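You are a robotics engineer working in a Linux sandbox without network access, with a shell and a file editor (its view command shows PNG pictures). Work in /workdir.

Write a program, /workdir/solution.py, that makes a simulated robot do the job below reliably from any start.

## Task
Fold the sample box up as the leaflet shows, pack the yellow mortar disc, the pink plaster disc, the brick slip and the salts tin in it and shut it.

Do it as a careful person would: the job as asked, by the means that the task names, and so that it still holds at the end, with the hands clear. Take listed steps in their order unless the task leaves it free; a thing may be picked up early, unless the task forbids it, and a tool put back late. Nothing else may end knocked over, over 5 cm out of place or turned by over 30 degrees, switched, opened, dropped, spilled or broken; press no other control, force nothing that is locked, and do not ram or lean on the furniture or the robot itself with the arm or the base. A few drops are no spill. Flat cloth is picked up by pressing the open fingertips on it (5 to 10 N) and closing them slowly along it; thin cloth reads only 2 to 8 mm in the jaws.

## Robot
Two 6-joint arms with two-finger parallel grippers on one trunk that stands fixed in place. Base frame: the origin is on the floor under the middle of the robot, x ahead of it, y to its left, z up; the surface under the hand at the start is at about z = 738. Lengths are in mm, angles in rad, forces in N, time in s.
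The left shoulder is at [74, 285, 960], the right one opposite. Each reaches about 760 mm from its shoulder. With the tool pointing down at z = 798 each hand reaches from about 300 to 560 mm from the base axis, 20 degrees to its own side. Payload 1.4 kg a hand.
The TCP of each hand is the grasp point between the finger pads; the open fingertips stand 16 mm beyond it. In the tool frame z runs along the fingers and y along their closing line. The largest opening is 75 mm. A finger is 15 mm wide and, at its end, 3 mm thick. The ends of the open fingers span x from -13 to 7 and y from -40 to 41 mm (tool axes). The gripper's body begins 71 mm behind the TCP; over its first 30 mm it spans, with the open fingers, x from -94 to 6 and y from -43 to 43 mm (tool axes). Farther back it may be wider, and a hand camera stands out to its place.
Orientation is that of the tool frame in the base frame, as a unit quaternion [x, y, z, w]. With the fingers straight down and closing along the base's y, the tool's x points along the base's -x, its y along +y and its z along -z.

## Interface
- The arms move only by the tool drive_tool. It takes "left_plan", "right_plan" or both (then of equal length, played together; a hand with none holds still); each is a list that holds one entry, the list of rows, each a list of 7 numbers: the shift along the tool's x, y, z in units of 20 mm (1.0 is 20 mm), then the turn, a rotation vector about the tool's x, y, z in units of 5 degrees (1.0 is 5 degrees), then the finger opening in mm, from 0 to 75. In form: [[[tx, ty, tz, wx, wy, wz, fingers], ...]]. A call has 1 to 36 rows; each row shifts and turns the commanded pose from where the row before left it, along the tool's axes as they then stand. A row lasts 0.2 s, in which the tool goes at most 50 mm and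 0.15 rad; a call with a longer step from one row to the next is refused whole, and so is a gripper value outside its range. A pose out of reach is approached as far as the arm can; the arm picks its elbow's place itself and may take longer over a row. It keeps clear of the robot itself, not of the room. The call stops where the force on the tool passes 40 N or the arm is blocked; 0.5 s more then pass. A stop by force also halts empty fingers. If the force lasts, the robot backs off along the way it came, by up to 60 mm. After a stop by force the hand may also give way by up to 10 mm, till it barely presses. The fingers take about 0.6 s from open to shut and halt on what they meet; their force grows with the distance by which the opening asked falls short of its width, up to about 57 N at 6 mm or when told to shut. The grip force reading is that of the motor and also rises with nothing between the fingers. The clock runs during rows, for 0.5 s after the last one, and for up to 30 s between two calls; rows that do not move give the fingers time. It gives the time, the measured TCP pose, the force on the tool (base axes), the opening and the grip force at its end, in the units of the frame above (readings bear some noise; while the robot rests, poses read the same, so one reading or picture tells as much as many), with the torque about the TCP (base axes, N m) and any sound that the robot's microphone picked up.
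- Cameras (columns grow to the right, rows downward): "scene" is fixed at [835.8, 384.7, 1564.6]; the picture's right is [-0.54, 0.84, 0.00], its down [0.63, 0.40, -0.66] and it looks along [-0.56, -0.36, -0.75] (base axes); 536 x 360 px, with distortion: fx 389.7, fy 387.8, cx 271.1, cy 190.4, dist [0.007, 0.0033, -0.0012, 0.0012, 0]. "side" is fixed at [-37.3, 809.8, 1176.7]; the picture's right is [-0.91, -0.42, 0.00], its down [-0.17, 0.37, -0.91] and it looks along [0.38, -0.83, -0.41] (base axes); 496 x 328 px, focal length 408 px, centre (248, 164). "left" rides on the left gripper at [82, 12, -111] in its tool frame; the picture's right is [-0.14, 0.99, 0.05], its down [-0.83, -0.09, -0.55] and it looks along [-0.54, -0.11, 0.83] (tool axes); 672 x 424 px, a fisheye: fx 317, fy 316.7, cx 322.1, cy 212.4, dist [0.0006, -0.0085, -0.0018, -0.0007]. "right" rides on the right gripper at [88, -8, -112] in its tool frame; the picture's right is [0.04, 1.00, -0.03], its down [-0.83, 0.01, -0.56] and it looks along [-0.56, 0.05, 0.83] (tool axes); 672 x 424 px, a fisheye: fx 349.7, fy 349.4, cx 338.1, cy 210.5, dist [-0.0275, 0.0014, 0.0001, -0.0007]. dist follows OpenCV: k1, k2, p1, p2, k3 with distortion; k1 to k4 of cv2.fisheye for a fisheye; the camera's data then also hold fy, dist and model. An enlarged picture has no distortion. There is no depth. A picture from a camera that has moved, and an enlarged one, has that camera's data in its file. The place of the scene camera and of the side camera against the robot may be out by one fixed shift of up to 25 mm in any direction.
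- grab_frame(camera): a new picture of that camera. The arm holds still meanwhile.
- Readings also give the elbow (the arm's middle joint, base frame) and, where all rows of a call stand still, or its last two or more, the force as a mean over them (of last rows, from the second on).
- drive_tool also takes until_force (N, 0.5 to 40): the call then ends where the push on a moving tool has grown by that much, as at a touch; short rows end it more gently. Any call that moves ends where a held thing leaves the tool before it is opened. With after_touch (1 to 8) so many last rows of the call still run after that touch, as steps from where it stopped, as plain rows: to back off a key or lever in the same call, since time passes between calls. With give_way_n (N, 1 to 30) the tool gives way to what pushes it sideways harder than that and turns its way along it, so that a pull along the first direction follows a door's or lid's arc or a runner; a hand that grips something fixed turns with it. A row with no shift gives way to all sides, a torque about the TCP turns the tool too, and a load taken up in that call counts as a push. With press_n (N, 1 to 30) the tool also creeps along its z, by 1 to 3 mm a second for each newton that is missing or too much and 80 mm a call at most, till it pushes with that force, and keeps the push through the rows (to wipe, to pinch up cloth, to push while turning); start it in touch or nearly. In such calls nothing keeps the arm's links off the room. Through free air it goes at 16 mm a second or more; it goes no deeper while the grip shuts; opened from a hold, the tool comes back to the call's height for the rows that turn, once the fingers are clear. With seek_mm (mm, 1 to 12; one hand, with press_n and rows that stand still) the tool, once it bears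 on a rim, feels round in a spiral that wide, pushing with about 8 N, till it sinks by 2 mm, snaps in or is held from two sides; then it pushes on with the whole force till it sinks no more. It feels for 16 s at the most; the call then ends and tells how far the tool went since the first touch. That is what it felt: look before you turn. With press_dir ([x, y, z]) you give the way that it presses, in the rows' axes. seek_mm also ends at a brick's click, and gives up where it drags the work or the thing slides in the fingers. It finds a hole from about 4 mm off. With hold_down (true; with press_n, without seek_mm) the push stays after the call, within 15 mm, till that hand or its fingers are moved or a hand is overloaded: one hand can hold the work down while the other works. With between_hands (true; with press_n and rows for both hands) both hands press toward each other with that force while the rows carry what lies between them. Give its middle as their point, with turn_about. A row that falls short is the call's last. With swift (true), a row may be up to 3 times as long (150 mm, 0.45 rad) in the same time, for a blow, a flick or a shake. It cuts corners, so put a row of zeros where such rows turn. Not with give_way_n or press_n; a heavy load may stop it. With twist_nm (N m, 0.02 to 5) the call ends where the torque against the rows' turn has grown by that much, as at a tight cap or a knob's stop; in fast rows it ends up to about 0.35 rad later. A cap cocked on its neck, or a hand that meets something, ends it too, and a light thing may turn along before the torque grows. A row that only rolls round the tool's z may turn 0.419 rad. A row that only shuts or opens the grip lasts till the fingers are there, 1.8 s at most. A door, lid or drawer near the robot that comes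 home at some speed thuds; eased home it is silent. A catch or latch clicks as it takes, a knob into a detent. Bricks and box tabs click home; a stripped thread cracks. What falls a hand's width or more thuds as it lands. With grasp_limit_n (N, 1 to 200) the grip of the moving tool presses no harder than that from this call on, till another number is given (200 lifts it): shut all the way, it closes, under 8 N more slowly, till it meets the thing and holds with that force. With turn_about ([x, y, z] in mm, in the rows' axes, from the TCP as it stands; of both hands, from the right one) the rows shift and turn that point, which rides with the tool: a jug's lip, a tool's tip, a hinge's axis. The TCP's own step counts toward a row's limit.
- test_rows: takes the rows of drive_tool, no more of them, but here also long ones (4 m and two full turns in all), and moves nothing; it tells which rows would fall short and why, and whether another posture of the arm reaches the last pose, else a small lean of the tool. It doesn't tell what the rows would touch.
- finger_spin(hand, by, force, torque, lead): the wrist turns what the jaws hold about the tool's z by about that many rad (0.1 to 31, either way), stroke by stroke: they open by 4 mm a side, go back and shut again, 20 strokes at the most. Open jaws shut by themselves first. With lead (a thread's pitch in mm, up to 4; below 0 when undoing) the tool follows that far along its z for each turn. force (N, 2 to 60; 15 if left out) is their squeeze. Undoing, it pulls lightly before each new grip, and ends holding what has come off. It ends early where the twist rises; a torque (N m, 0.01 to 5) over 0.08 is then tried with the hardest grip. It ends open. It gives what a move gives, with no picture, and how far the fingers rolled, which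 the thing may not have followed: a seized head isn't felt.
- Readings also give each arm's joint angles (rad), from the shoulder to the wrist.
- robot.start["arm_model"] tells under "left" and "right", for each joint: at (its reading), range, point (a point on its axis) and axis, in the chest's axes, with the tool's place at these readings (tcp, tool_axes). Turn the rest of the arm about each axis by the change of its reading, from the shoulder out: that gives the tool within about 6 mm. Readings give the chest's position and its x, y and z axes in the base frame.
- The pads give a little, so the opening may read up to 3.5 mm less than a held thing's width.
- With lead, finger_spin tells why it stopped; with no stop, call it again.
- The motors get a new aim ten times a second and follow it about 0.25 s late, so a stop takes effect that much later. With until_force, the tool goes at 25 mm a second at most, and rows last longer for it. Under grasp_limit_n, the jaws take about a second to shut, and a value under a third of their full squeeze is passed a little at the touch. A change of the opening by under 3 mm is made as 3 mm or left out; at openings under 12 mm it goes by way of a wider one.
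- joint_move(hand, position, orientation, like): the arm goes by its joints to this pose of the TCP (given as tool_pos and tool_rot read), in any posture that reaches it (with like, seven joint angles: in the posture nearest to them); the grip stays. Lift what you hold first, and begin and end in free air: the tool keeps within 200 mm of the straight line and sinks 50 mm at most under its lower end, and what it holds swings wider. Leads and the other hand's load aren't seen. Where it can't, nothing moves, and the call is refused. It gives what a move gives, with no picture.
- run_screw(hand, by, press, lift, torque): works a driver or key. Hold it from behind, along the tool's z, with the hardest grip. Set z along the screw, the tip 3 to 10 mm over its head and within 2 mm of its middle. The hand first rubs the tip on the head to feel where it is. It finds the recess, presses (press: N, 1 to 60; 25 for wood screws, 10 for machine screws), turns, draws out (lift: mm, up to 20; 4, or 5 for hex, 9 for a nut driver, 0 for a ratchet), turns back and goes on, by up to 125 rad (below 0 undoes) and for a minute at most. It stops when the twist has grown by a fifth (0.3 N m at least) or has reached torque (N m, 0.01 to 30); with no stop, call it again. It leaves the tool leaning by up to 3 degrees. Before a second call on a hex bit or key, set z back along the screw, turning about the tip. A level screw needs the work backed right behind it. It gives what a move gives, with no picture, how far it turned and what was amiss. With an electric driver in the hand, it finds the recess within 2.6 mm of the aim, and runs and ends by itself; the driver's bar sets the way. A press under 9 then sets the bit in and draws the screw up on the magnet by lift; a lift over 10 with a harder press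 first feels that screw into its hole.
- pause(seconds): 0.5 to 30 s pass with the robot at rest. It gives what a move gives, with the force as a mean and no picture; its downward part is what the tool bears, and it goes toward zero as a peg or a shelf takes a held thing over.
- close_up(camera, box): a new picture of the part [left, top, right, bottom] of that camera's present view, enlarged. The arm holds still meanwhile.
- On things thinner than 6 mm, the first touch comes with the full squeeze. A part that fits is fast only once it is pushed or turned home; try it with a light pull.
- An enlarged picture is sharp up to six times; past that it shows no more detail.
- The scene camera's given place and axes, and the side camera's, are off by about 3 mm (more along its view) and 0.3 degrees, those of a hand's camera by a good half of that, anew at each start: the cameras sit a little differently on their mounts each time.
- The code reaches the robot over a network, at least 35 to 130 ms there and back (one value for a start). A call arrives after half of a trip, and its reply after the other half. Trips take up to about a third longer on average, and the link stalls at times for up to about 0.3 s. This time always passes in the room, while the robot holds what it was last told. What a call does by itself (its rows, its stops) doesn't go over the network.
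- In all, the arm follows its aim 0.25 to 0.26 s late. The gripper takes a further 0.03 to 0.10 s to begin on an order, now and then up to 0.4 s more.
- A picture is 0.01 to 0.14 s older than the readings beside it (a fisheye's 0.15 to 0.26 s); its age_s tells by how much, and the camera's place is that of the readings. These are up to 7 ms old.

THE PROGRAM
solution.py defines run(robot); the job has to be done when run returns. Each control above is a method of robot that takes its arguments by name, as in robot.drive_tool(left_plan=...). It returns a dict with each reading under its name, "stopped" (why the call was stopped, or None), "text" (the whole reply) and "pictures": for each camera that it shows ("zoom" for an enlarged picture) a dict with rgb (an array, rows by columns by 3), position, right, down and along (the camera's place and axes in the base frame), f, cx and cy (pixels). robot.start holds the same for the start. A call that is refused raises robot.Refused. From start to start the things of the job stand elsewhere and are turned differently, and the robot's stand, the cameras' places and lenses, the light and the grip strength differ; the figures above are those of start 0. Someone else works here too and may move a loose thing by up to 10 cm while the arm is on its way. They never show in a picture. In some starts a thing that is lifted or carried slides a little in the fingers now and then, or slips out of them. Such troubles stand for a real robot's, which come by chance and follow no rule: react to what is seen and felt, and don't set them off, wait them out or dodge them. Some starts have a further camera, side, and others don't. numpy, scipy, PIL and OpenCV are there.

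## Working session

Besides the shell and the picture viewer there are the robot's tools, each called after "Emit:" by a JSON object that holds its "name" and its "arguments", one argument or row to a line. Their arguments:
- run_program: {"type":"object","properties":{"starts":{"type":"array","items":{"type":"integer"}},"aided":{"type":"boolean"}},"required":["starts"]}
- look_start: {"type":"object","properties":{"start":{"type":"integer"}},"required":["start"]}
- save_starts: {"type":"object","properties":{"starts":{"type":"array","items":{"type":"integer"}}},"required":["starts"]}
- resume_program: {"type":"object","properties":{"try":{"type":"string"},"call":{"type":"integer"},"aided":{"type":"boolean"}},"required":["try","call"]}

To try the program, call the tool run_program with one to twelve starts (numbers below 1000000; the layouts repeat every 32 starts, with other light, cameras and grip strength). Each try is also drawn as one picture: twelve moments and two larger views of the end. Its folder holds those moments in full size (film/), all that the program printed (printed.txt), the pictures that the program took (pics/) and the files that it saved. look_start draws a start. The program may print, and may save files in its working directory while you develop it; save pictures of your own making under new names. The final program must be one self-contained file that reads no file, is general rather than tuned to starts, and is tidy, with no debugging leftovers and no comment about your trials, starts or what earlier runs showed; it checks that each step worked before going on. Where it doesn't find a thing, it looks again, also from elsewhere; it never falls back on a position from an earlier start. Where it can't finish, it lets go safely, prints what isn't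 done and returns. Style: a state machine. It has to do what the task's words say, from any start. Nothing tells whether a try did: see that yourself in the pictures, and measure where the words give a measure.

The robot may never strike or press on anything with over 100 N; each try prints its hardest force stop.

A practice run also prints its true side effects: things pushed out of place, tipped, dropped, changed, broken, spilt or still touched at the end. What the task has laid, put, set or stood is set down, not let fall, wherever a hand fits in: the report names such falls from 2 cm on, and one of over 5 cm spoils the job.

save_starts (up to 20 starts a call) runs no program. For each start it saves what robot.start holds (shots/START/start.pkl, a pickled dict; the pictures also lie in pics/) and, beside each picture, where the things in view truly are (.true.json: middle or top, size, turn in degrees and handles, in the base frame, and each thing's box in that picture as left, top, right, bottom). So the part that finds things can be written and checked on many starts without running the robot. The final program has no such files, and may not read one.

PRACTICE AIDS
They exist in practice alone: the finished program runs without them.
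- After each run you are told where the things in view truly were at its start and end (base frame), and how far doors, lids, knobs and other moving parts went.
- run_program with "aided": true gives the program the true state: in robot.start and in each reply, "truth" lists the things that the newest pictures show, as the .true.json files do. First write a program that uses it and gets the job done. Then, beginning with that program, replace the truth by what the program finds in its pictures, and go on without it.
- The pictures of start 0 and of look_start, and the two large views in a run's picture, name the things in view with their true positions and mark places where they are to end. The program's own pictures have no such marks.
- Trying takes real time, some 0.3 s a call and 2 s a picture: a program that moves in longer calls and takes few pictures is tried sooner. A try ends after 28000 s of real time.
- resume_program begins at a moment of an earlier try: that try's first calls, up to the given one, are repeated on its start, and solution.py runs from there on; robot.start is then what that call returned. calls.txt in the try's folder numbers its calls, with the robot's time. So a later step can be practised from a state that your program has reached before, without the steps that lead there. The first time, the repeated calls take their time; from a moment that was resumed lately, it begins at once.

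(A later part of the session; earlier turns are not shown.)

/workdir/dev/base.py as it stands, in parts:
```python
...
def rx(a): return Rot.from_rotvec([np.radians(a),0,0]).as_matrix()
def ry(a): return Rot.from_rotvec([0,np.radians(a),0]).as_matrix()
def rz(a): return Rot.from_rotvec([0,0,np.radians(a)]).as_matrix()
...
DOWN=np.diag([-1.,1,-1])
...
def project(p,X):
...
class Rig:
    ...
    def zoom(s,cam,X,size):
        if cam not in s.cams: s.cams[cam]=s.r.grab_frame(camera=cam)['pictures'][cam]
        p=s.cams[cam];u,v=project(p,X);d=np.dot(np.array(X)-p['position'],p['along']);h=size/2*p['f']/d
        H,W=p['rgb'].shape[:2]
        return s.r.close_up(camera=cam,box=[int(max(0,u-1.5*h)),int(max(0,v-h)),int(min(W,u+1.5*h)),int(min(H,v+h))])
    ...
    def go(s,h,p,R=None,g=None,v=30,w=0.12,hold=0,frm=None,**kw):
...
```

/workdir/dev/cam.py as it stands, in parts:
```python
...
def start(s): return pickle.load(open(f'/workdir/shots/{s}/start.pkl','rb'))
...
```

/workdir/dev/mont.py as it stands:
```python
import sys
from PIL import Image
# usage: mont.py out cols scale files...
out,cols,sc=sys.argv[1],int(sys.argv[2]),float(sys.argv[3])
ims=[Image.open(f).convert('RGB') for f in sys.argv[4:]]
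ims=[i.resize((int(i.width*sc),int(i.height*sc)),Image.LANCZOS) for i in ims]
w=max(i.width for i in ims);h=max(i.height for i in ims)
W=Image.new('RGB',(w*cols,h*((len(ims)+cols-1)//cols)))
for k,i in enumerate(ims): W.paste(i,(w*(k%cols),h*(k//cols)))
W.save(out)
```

View /workdir/dev/m.png

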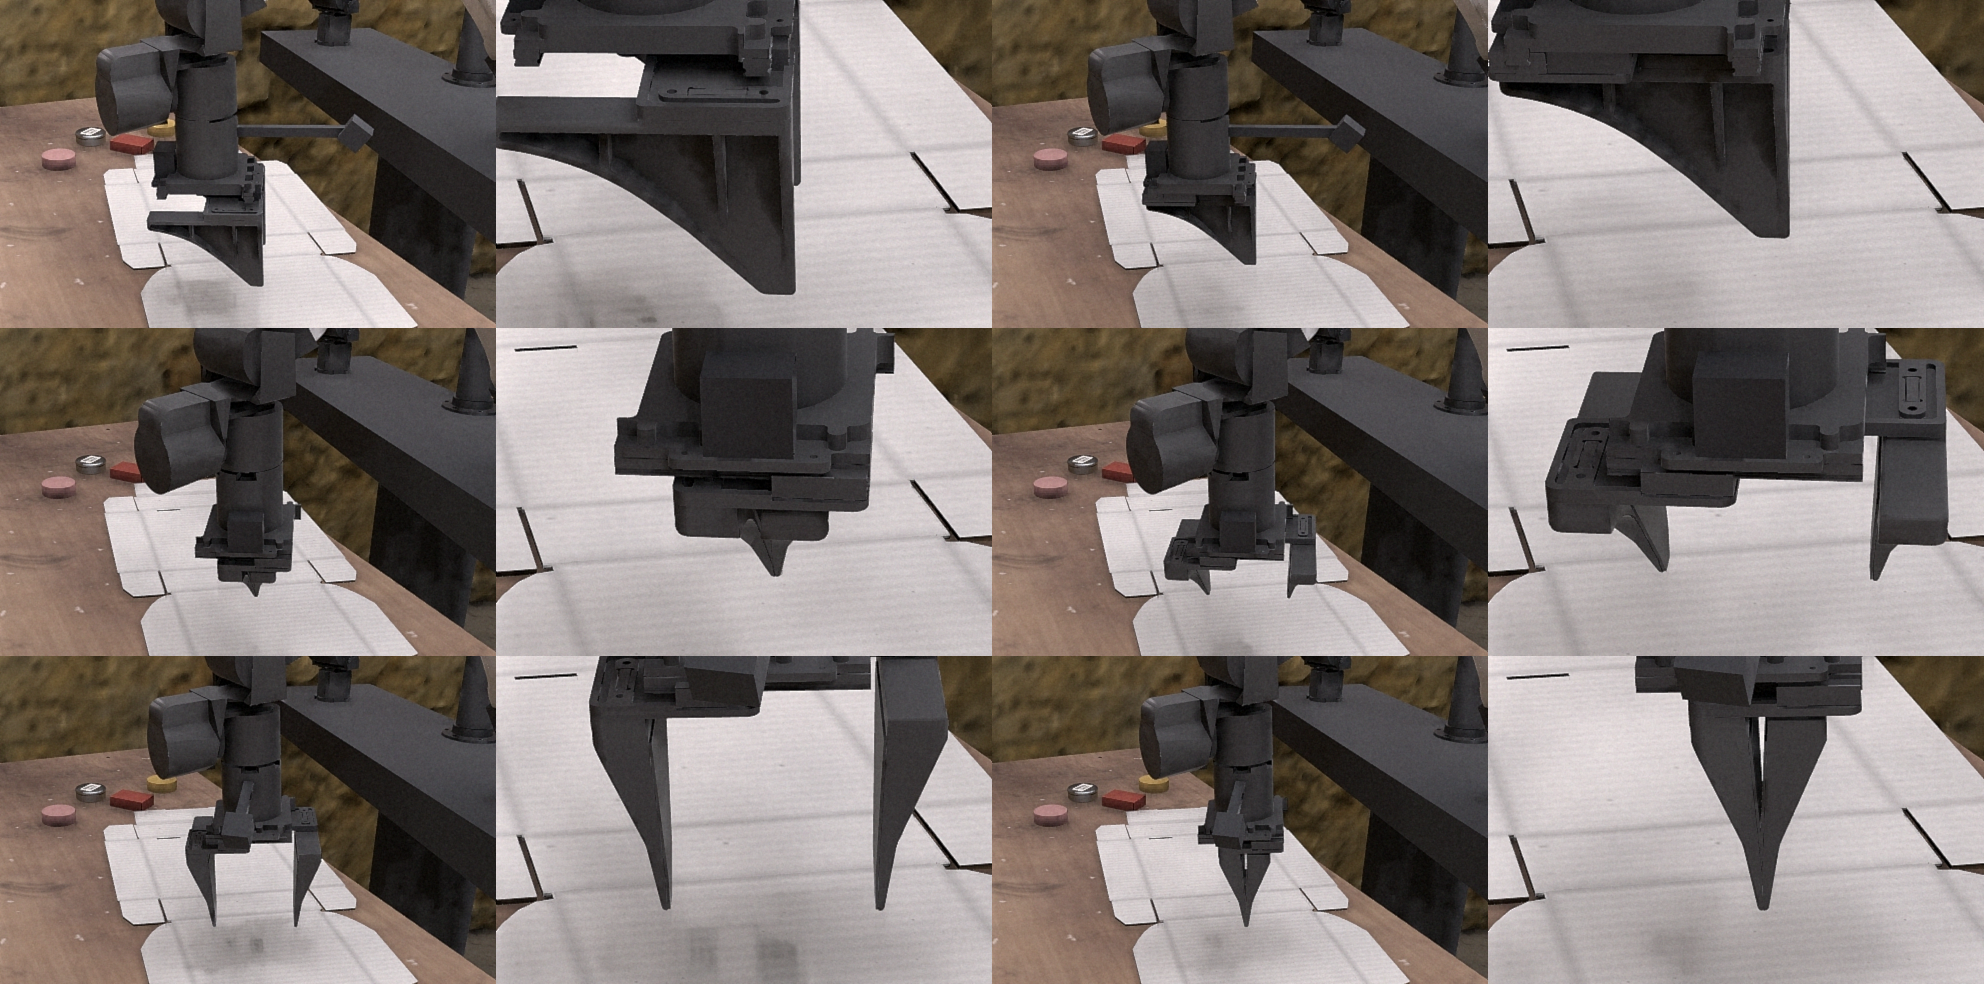

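```bash
cd /workdir && cat > dev/e2.py <<'E'
def run(robot):
    g=Rig(robot)
    b=[t for t in robot.start['truth'] if t['name']=='sample box'][0]
    c=np.array(b['centre']);R=rz(b['yaw'])
    out={'b':b,'z':[],'h':[]}
    def snap(h):
        robot.pause(seconds=0.5)
        r=robot.grab_frame(camera=h);out['h'].append((h,r['pictures'][h],dict(g.last)))
    for p,S in (([380,200,900],DOWN),([380,200,830],DOWN),([480,200,850],ry(-20)@DOWN),([400,100,850],rx(-35)@DOWN),([400,200,850],rz(-90)@DOWN),([400,150,850],rz(-60)@ry(-35)@DOWN),([350,250,850],rz(60)@DOWN)):
        g.go('left',p,S);snap('left')
    g.go('left',[150,620,1000],rz(60)@DOWN)
    for p,S in (([380,50,900],DOWN),([380,100,830],rz(45)@DOWN),([400,100,850],rz(60)@ry(-30)@DOWN),([400,100,850],rx(35)@DOWN),([400,100,850],rz(90)@DOWN)):
        g.go('right',p,S);snap('right')
    g.go('right',[300,-500,950],rz(-30)@DOWN)
    for cam in ('scene',):
      for y in (-130,0,130,300):
        for x in (-80,80):
            out['z'].append(g.zoom(cam,c+R@[x,y,0],230)['pictures']['zoom'])
    pickle.dump(out,open('out.pkl','wb'))
E
cat dev/base.py dev/e2.py > solution.py
```

```text
(no output)
```

Emit:
{"name": "run_program", "arguments": {
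  "starts": [20,28],
  "aided": true
}}

```text
start 20: the program ran to its end; ended at 48 s after 46 calls; force stops 0; side effects: none; picture: runs/005_start20/film.png
truly, at the start (base frame, mm): sample box middle [443.0, 61.0, 740.0], turned 7.0 degrees; yellow mortar disc middle [240.0, -47.0, 747.0], turned 73.0 degrees; sample box inside top [443.0, 62.0, 741.0], turned 7.0 degrees; pink plaster disc middle [504.0, -267.0, 747.0], turned 70.0 degrees; brick slip middle [308.0, -179.0, 747.0], turned 107.0 degrees; salts tin middle [200.0, -149.0, 748.0], turned -157.0 degrees; sample box left side middle [316.0, 45.0, 740.0], turned to 0.0 degrees (shut 90.0, open 0.0); sample box left back ear middle [302.0, 160.0, 740.0], turned to 0.0 degrees (shut 90.0, open 0.0); sample box left front ear middle [330.0, -72.0, 740.0], turned to -0.0 degrees (shut 90.0, open 0.0); sample box back wall middle [430.0, 175.0, 740.0], turned to -0.0 degrees (shut 90.0, open 0.0); sample box front wall middle [457.0, -54.0, 740.0], turned to -0.0 degrees (shut 90.0, open 0.0); sample box inner wall middle [463.0, -109.0, 740.0], turned to 0.0 degrees (shut 90.0, open 0.0); sample box wall top middle [460.0, -82.0, 740.0], turned to -0.0 degrees (shut 90.0, open 0.0); sample box left lid wing middle [299.0, 274.0, 740.0], turned to 0.0 degrees (shut 90.0, open 0.0); sample box lid middle [417.0, 285.0, 740.0], turned to 0.0 degrees (shut 90.0, open 0.0); sample box right side middle [571.0, 76.0, 740.0], turned to 0.0 degrees (shut 90.0, open 0.0)
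truly, at the end (base frame, mm): sample box middle [443.0, 61.0, 740.0], turned 7.0 degrees; yellow mortar disc middle [240.0, -47.0, 747.0], turned 73.0 degrees; sample box inside top [443.0, 62.0, 741.0], turned 7.0 degrees; pink plaster disc middle [504.0, -267.0, 747.0], turned 70.0 degrees; brick slip middle [308.0, -179.0, 747.0], turned 107.0 degrees; salts tin middle [200.0, -149.0, 748.0], turned -157.0 degrees; sample box left front ear middle [330.0, -72.0, 740.0], turned to -0.0 degrees (shut 90.0, open 0.0); sample box left side middle [316.0, 45.0, 740.0], turned to 0.0 degrees (shut 90.0, open 0.0); sample box lid flap middle [404.0, 389.0, 740.0], turned to 0.0 degrees (shut 90.0, open 0.0); sample box inner wall middle [463.0, -109.0, 740.0], turned to 0.0 degrees (shut 90.0, open 0.0); sample box wall top middle [460.0, -82.0, 740.0], turned to -0.0 degrees (shut 90.0, open 0.0); sample box left back ear middle [302.0, 160.0, 740.0], turned to 0.0 degrees (shut 90.0, open 0.0); sample box front wall middle [457.0, -54.0, 740.0], turned to -0.0 degrees (shut 90.0, open 0.0); sample box left lid wing middle [299.0, 274.0, 740.0], turned to 0.0 degrees (shut 90.0, open 0.0)
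truly, parts that move: sample box left side turns from 90 (shut) to 0 (open) degrees: 0 at the start, 0 to 0 on the way, 0 at the end; sample box left back ear turns from 90 (shut) to 0 (open) degrees: 0 at the start, 0 to 0 on the way, 0 at the end; sample box left front ear turns from 90 (shut) to 0 (open) degrees: -0 at the start, -0 to -0 on the way, -0 at the end; sample box back wall turns from 90 (shut) to 0 (open) degrees: -0 at the start, -0 to -0 on the way, -0 at the end; sample box front wall turns from 90 (shut) to 0 (open) degrees: -0 at the start, -0 to -0 on the way, -0 at the end; sample box inner wall turns from 90 (shut) to 0 (open) degrees: 0 at the start, 0 to 0 on the way, 0 at the end; sample box wall top turns from 90 (shut) to 0 (open) degrees: -0 at the start, -0 to -0 on the way, -0 at the end; sample box left lid wing turns from 90 (shut) to 0 (open) degrees: 0 at the start, 0 to 0 on the way, 0 at the end
left t 2.0 goal [380. 200. 900.] err [-7.   0.3  1.6] [0.  0.3 0.1] F [-7.4, 1.1, -1.8] o 74.9
left t 4.3 goal [380. 200. 830.] err [ 1.  -1.9  4.3] [-0.3 -0.7  0.1] F [-0.9, -0.4, 2.2] o 74.9
left t 6.8 goal [480. 200. 850.] err [-6.  -2.8  0.7] [-0.8  0.8 -0.1] F [-7.8, 0.5, -0.4] o 74.9
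left t 9.7 goal [400. 100. 850.] err [2.8 2.2 4.2] [ 0.3 -0.9  0.1] F [2.3, 1.3, 2.1] o 74.9
left t 14.2 goal [400. 200. 850.] err [-1.9 -0.6 -4.6] [-0.1  1.2  0.6] F [6.8, -2.7, -0.4] o 74.9
left t 17.3 goal [400. 150. 850.] err [-0.5  0.3 -4.7] [ 0.9  0.8 -0.7] F [3.8, -1.1, -0.9] o 74.9
left t 22.6 goal [350. 250. 850.] err [-0.7 -2.6  1.7] [-0.3 -0.4 -0.7] F [0.4, -1.1, -0.8] o 74.9
left t 27.4 goal [ 150.  620. 1000.] err [ 0.  -1.8  2.5] [0.7 0.4 0.2] F [-1.5, -9.6, -4.8] o 74.9
right t 30.3 goal [380.  50. 900.] err [-0.1 -8.5  3.9] [0.9 0.1 0.1] F [-7.1, -8.2, -2.2] o 74.9
right t 32.4 goal [380. 100. 830.] err [ -0.9 -49.4  56.8] [  1.1   0.1 -36.2] F [3.2, 3.5, -0.1] o 74.9
right t 35.1 goal [400. 100. 850.] err [ -5.5 -60.2  49. ] [ -0.1   0.7 -36. ] F [6.9, 6.2, 0.1] o 74.9
right t 38.9 goal [400. 100. 850.] err [ -6.8 -60.2  48.3] [ -0.7  -0.5 -35.3] F [5.2, 4.3, 0.0] o 74.9
right t 43.2 goal [400. 100. 850.] err [ -8.  -61.1  57.8] [  6.5   2.7 -48.3] F [-4.9, -4.4, -1.6] o 74.9
right t 47.5 goal [ 300. -500.  950.] err [-217.7  338.8   -5.1] [ 7.1 -0.1 -0.4] F [2.5, 2.1, 1.9] o 74.9

start 28: the program ran to its end; ended at 46 s after 46 calls; force stops 0; side effects: none; picture: runs/005_start28/film.png
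truly, at the start (base frame, mm): sample box middle [427.0, 260.0, 748.0], turned 33.0 degrees; yellow mortar disc middle [389.0, -39.0, 756.0], turned 70.0 degrees; sample box inside top [426.0, 261.0, 750.0], turned 33.0 degrees; pink plaster disc middle [522.0, -31.0, 756.0], turned 54.0 degrees; brick slip middle [563.0, -130.0, 757.0], turned 18.0 degrees; salts tin middle [640.0, 63.0, 757.0], turned 131.0 degrees; sample box left side middle [329.0, 195.0, 748.0], turned to 0.0 degrees (shut 90.0, open 0.0); sample box left back ear middle [265.0, 293.0, 748.0], turned to 0.0 degrees (shut 90.0, open 0.0); sample box back wall middle [361.0, 360.0, 748.0], turned to -0.0 degrees (shut 90.0, open 0.0); sample box left front ear middle [392.0, 100.0, 748.0], turned to -0.0 degrees (shut 90.0, open 0.0); sample box front wall middle [493.0, 160.0, 748.0], turned to -0.0 degrees (shut 90.0, open 0.0); sample box right side middle [525.0, 324.0, 748.0], turned to -0.0 degrees (shut 90.0, open 0.0); sample box right back ear middle [460.0, 421.0, 748.0], turned to 0.0 degrees (shut 90.0, open 0.0); sample box left lid wing middle [207.0, 400.0, 748.0], turned to 0.0 degrees (shut 90.0, open 0.0); sample box lid middle [298.0, 456.0, 748.0], turned to 0.0 degrees (shut 90.0, open 0.0); sample box wall top middle [510.0, 133.0, 748.0], turned to -0.0 degrees (shut 90.0, open 0.0)
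truly, at the end (base frame, mm): sample box middle [427.0, 260.0, 748.0], turned 33.0 degrees; yellow mortar disc middle [389.0, -39.0, 756.0], turned 70.0 degrees; sample box inside top [426.0, 261.0, 750.0], turned 33.0 degrees; pink plaster disc middle [522.0, -31.0, 756.0], turned 54.0 degrees; brick slip middle [563.0, -130.0, 757.0], turned 18.0 degrees; salts tin middle [640.0, 63.0, 757.0], turned 131.0 degrees; sample box lid flap middle [238.0, 547.0, 748.0], turned to 0.0 degrees (shut 90.0, open 0.0); sample box lid middle [298.0, 456.0, 748.0], turned to 0.0 degrees (shut 90.0, open 0.0); sample box left lid wing middle [207.0, 400.0, 748.0], turned to 0.0 degrees (shut 90.0, open 0.0); sample box right lid wing middle [385.0, 517.0, 748.0], turned to 0.0 degrees (shut 90.0, open 0.0); sample box back wall middle [361.0, 360.0, 748.0], turned to -0.0 degrees (shut 90.0, open 0.0); sample box left back ear middle [265.0, 293.0, 748.0], turned to 0.0 degrees (shut 90.0, open 0.0); sample box right back ear middle [460.0, 421.0, 748.0], turned to 0.0 degrees (shut 90.0, open 0.0)
truly, parts that move: sample box left side turns from 90 (shut) to 0 (open) degrees: 0 at the start, 0 to 0 on the way, 0 at the end; sample box left back ear turns from 90 (shut) to 0 (open) degrees: 0 at the start, 0 to 0 on the way, 0 at the end; sample box back wall turns from 90 (shut) to 0 (open) degrees: -0 at the start, -0 to -0 on the way, -0 at the end; sample box left front ear turns from 90 (shut) to 0 (open) degrees: -0 at the start, -0 to -0 on the way, -0 at the end; sample box front wall turns from 90 (shut) to 0 (open) degrees: -0 at the start, -0 to -0 on the way, -0 at the end; sample box right side turns from 90 (shut) to 0 (open) degrees: -0 at the start, -0 to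 -0 on the way, -0 at the end; sample box right back ear turns from 90 (shut) to 0 (open) degrees: 0 at the start, 0 to 0 on the way, 0 at the end; sample box left lid wing turns from 90 (shut) to 0 (open) degrees: 0 at the start, 0 to 0 on the way, 0 at the end
left t 1.4 goal [380. 200. 900.] err [-4.4  3.3  2.5] [ 0.1  0.3 -0.1] F [-5.5, 3.1, -0.8] o 75.0
left t 3.6 goal [380. 200. 830.] err [2.2 0.4 5.2] [-0.2 -0.7  0. ] F [1.9, 1.5, 2.7] o 75.0
left t 6.1 goal [480. 200. 850.] err [-5.3 -2.5  4.4] [-0.6  0.5  0.2] F [0.2, -1.0, 1.1] o 75.0
left t 9.0 goal [400. 100. 850.] err [3.6 4.4 6.1] [ 0.1 -0.9  0.1] F [1.9, 1.2, 2.2] o 75.0
left t 13.5 goal [400. 200. 850.] err [-1.4  1.  -4.1] [-0.2  1.1  0.8] F [7.4, -2.9, -1.5] o 75.0
left t 16.5 goal [400. 150. 850.] err [-1.3  1.  -3.8] [ 0.8  0.7 -0.6] F [4.4, -1.0, -0.9] o 75.0
left t 21.8 goal [350. 250. 850.] err [-1.9 -2.2  1.7] [-0.2 -0.4 -0.7] F [-6.6, -0.7, -0.2] o 75.0
left t 26.5 goal [ 150.  620. 1000.] err [0.8 0.1 2.6] [1.  0.4 0.3] F [-0.7, -7.5, -4.5] o 75.0
right t 28.2 goal [380.  50. 900.] err [ 1.2 -7.5  8.3] [ 0.8 -1.4  0. ] F [-6.7, -7.4, -1.5] o 75.0
right t 30.3 goal [380. 100. 830.] err [ -1.7 -47.3  60.2] [  1.2  -0.9 -35.8] F [0.0, 0.6, 1.1] o 75.0
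right t 33.0 goal [400. 100. 850.] err [ -8.5 -58.9  51.2] [  0.3   0.6 -35.7] F [5.3, 7.0, 0.8] o 75.0
right t 36.7 goal [400. 100. 850.] err [-10.  -58.9  49.1] [ -0.7  -0.2 -35.4] F [4.8, 4.2, -0.2] o 75.0
right t 41.0 goal [400. 100. 850.] err [ -7.6 -57.   62.3] [  7.6   2.3 -48.2] F [-6.3, -6.1, -0.3] o 75.0
right t 45.2 goal [ 300. -500.  950.] err [-219.   341.2   -4.6] [ 7.5 -0.1 -0.3] F [3.1, 0.1, 1.1] o 75.0
```

```bash
cd /workdir; python3 - <<'E'
import sys; sys.path.insert(0,'/workdir/dev')
from cam import *
from base import rz
for s,name in ((20,'m'),(28,'m2')):
    o=pickle.load(open(f'/workdir/runs/005_start{s}/out.pkl','rb'));b=o['b'];R=rz(b['yaw']);c=np.array(b['centre'])+[0,0,1.5]
    res=1/3
    xs=np.arange(170,-170,-res);ys=np.arange(400,-240,-res);X,Y=np.meshgrid(xs,ys,indexing='ij')
    P=np.stack([X,Y,0*X],-1)@R.T+c
    acc=np.zeros(X.shape+(3,));n=np.zeros(X.shape)
    for p in o['z']:
        uv=project(p,P).astype(np.float32);H,W=p['rgb'].shape[:2]
        m=(uv[...,0]>1)&(uv[...,0]<W-2)&(uv[...,1]>1)&(uv[...,1]<H-2)
        acc+=cv2.remap(p['rgb'],uv[...,0],uv[...,1],cv2.INTER_LINEAR)*m[...,None];n+=m
    im=(acc/np.maximum(n,1)[...,None]);im=np.clip(im*230/np.percentile(im,95),0,255).astype(np.uint8).copy()
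    for y in range(-200,401,50): cv2.putText(im,str(y),(int((400-y)*3),12),0,0.45,(255,255,0),1);cv2.line(im,(int((400-y)*3),0),(int((400-y)*3),25),(255,255,0))
    for x in range(-150,151,50): cv2.putText(im,str(x),(0,int((170-x)*3)),0,0.45,(255,255,0),1);cv2.line(im,(0,int((170-x)*3)),(25,int((170-x)*3)),(255,255,0))
    cv2.imwrite(f'/workdir/dev/{name}.png',im[...,::-1])
E
python3 dev/mont.py dev/m3.png 3 1 runs/005_start20/pics/0*_left.png
```

```text
(no output)
```

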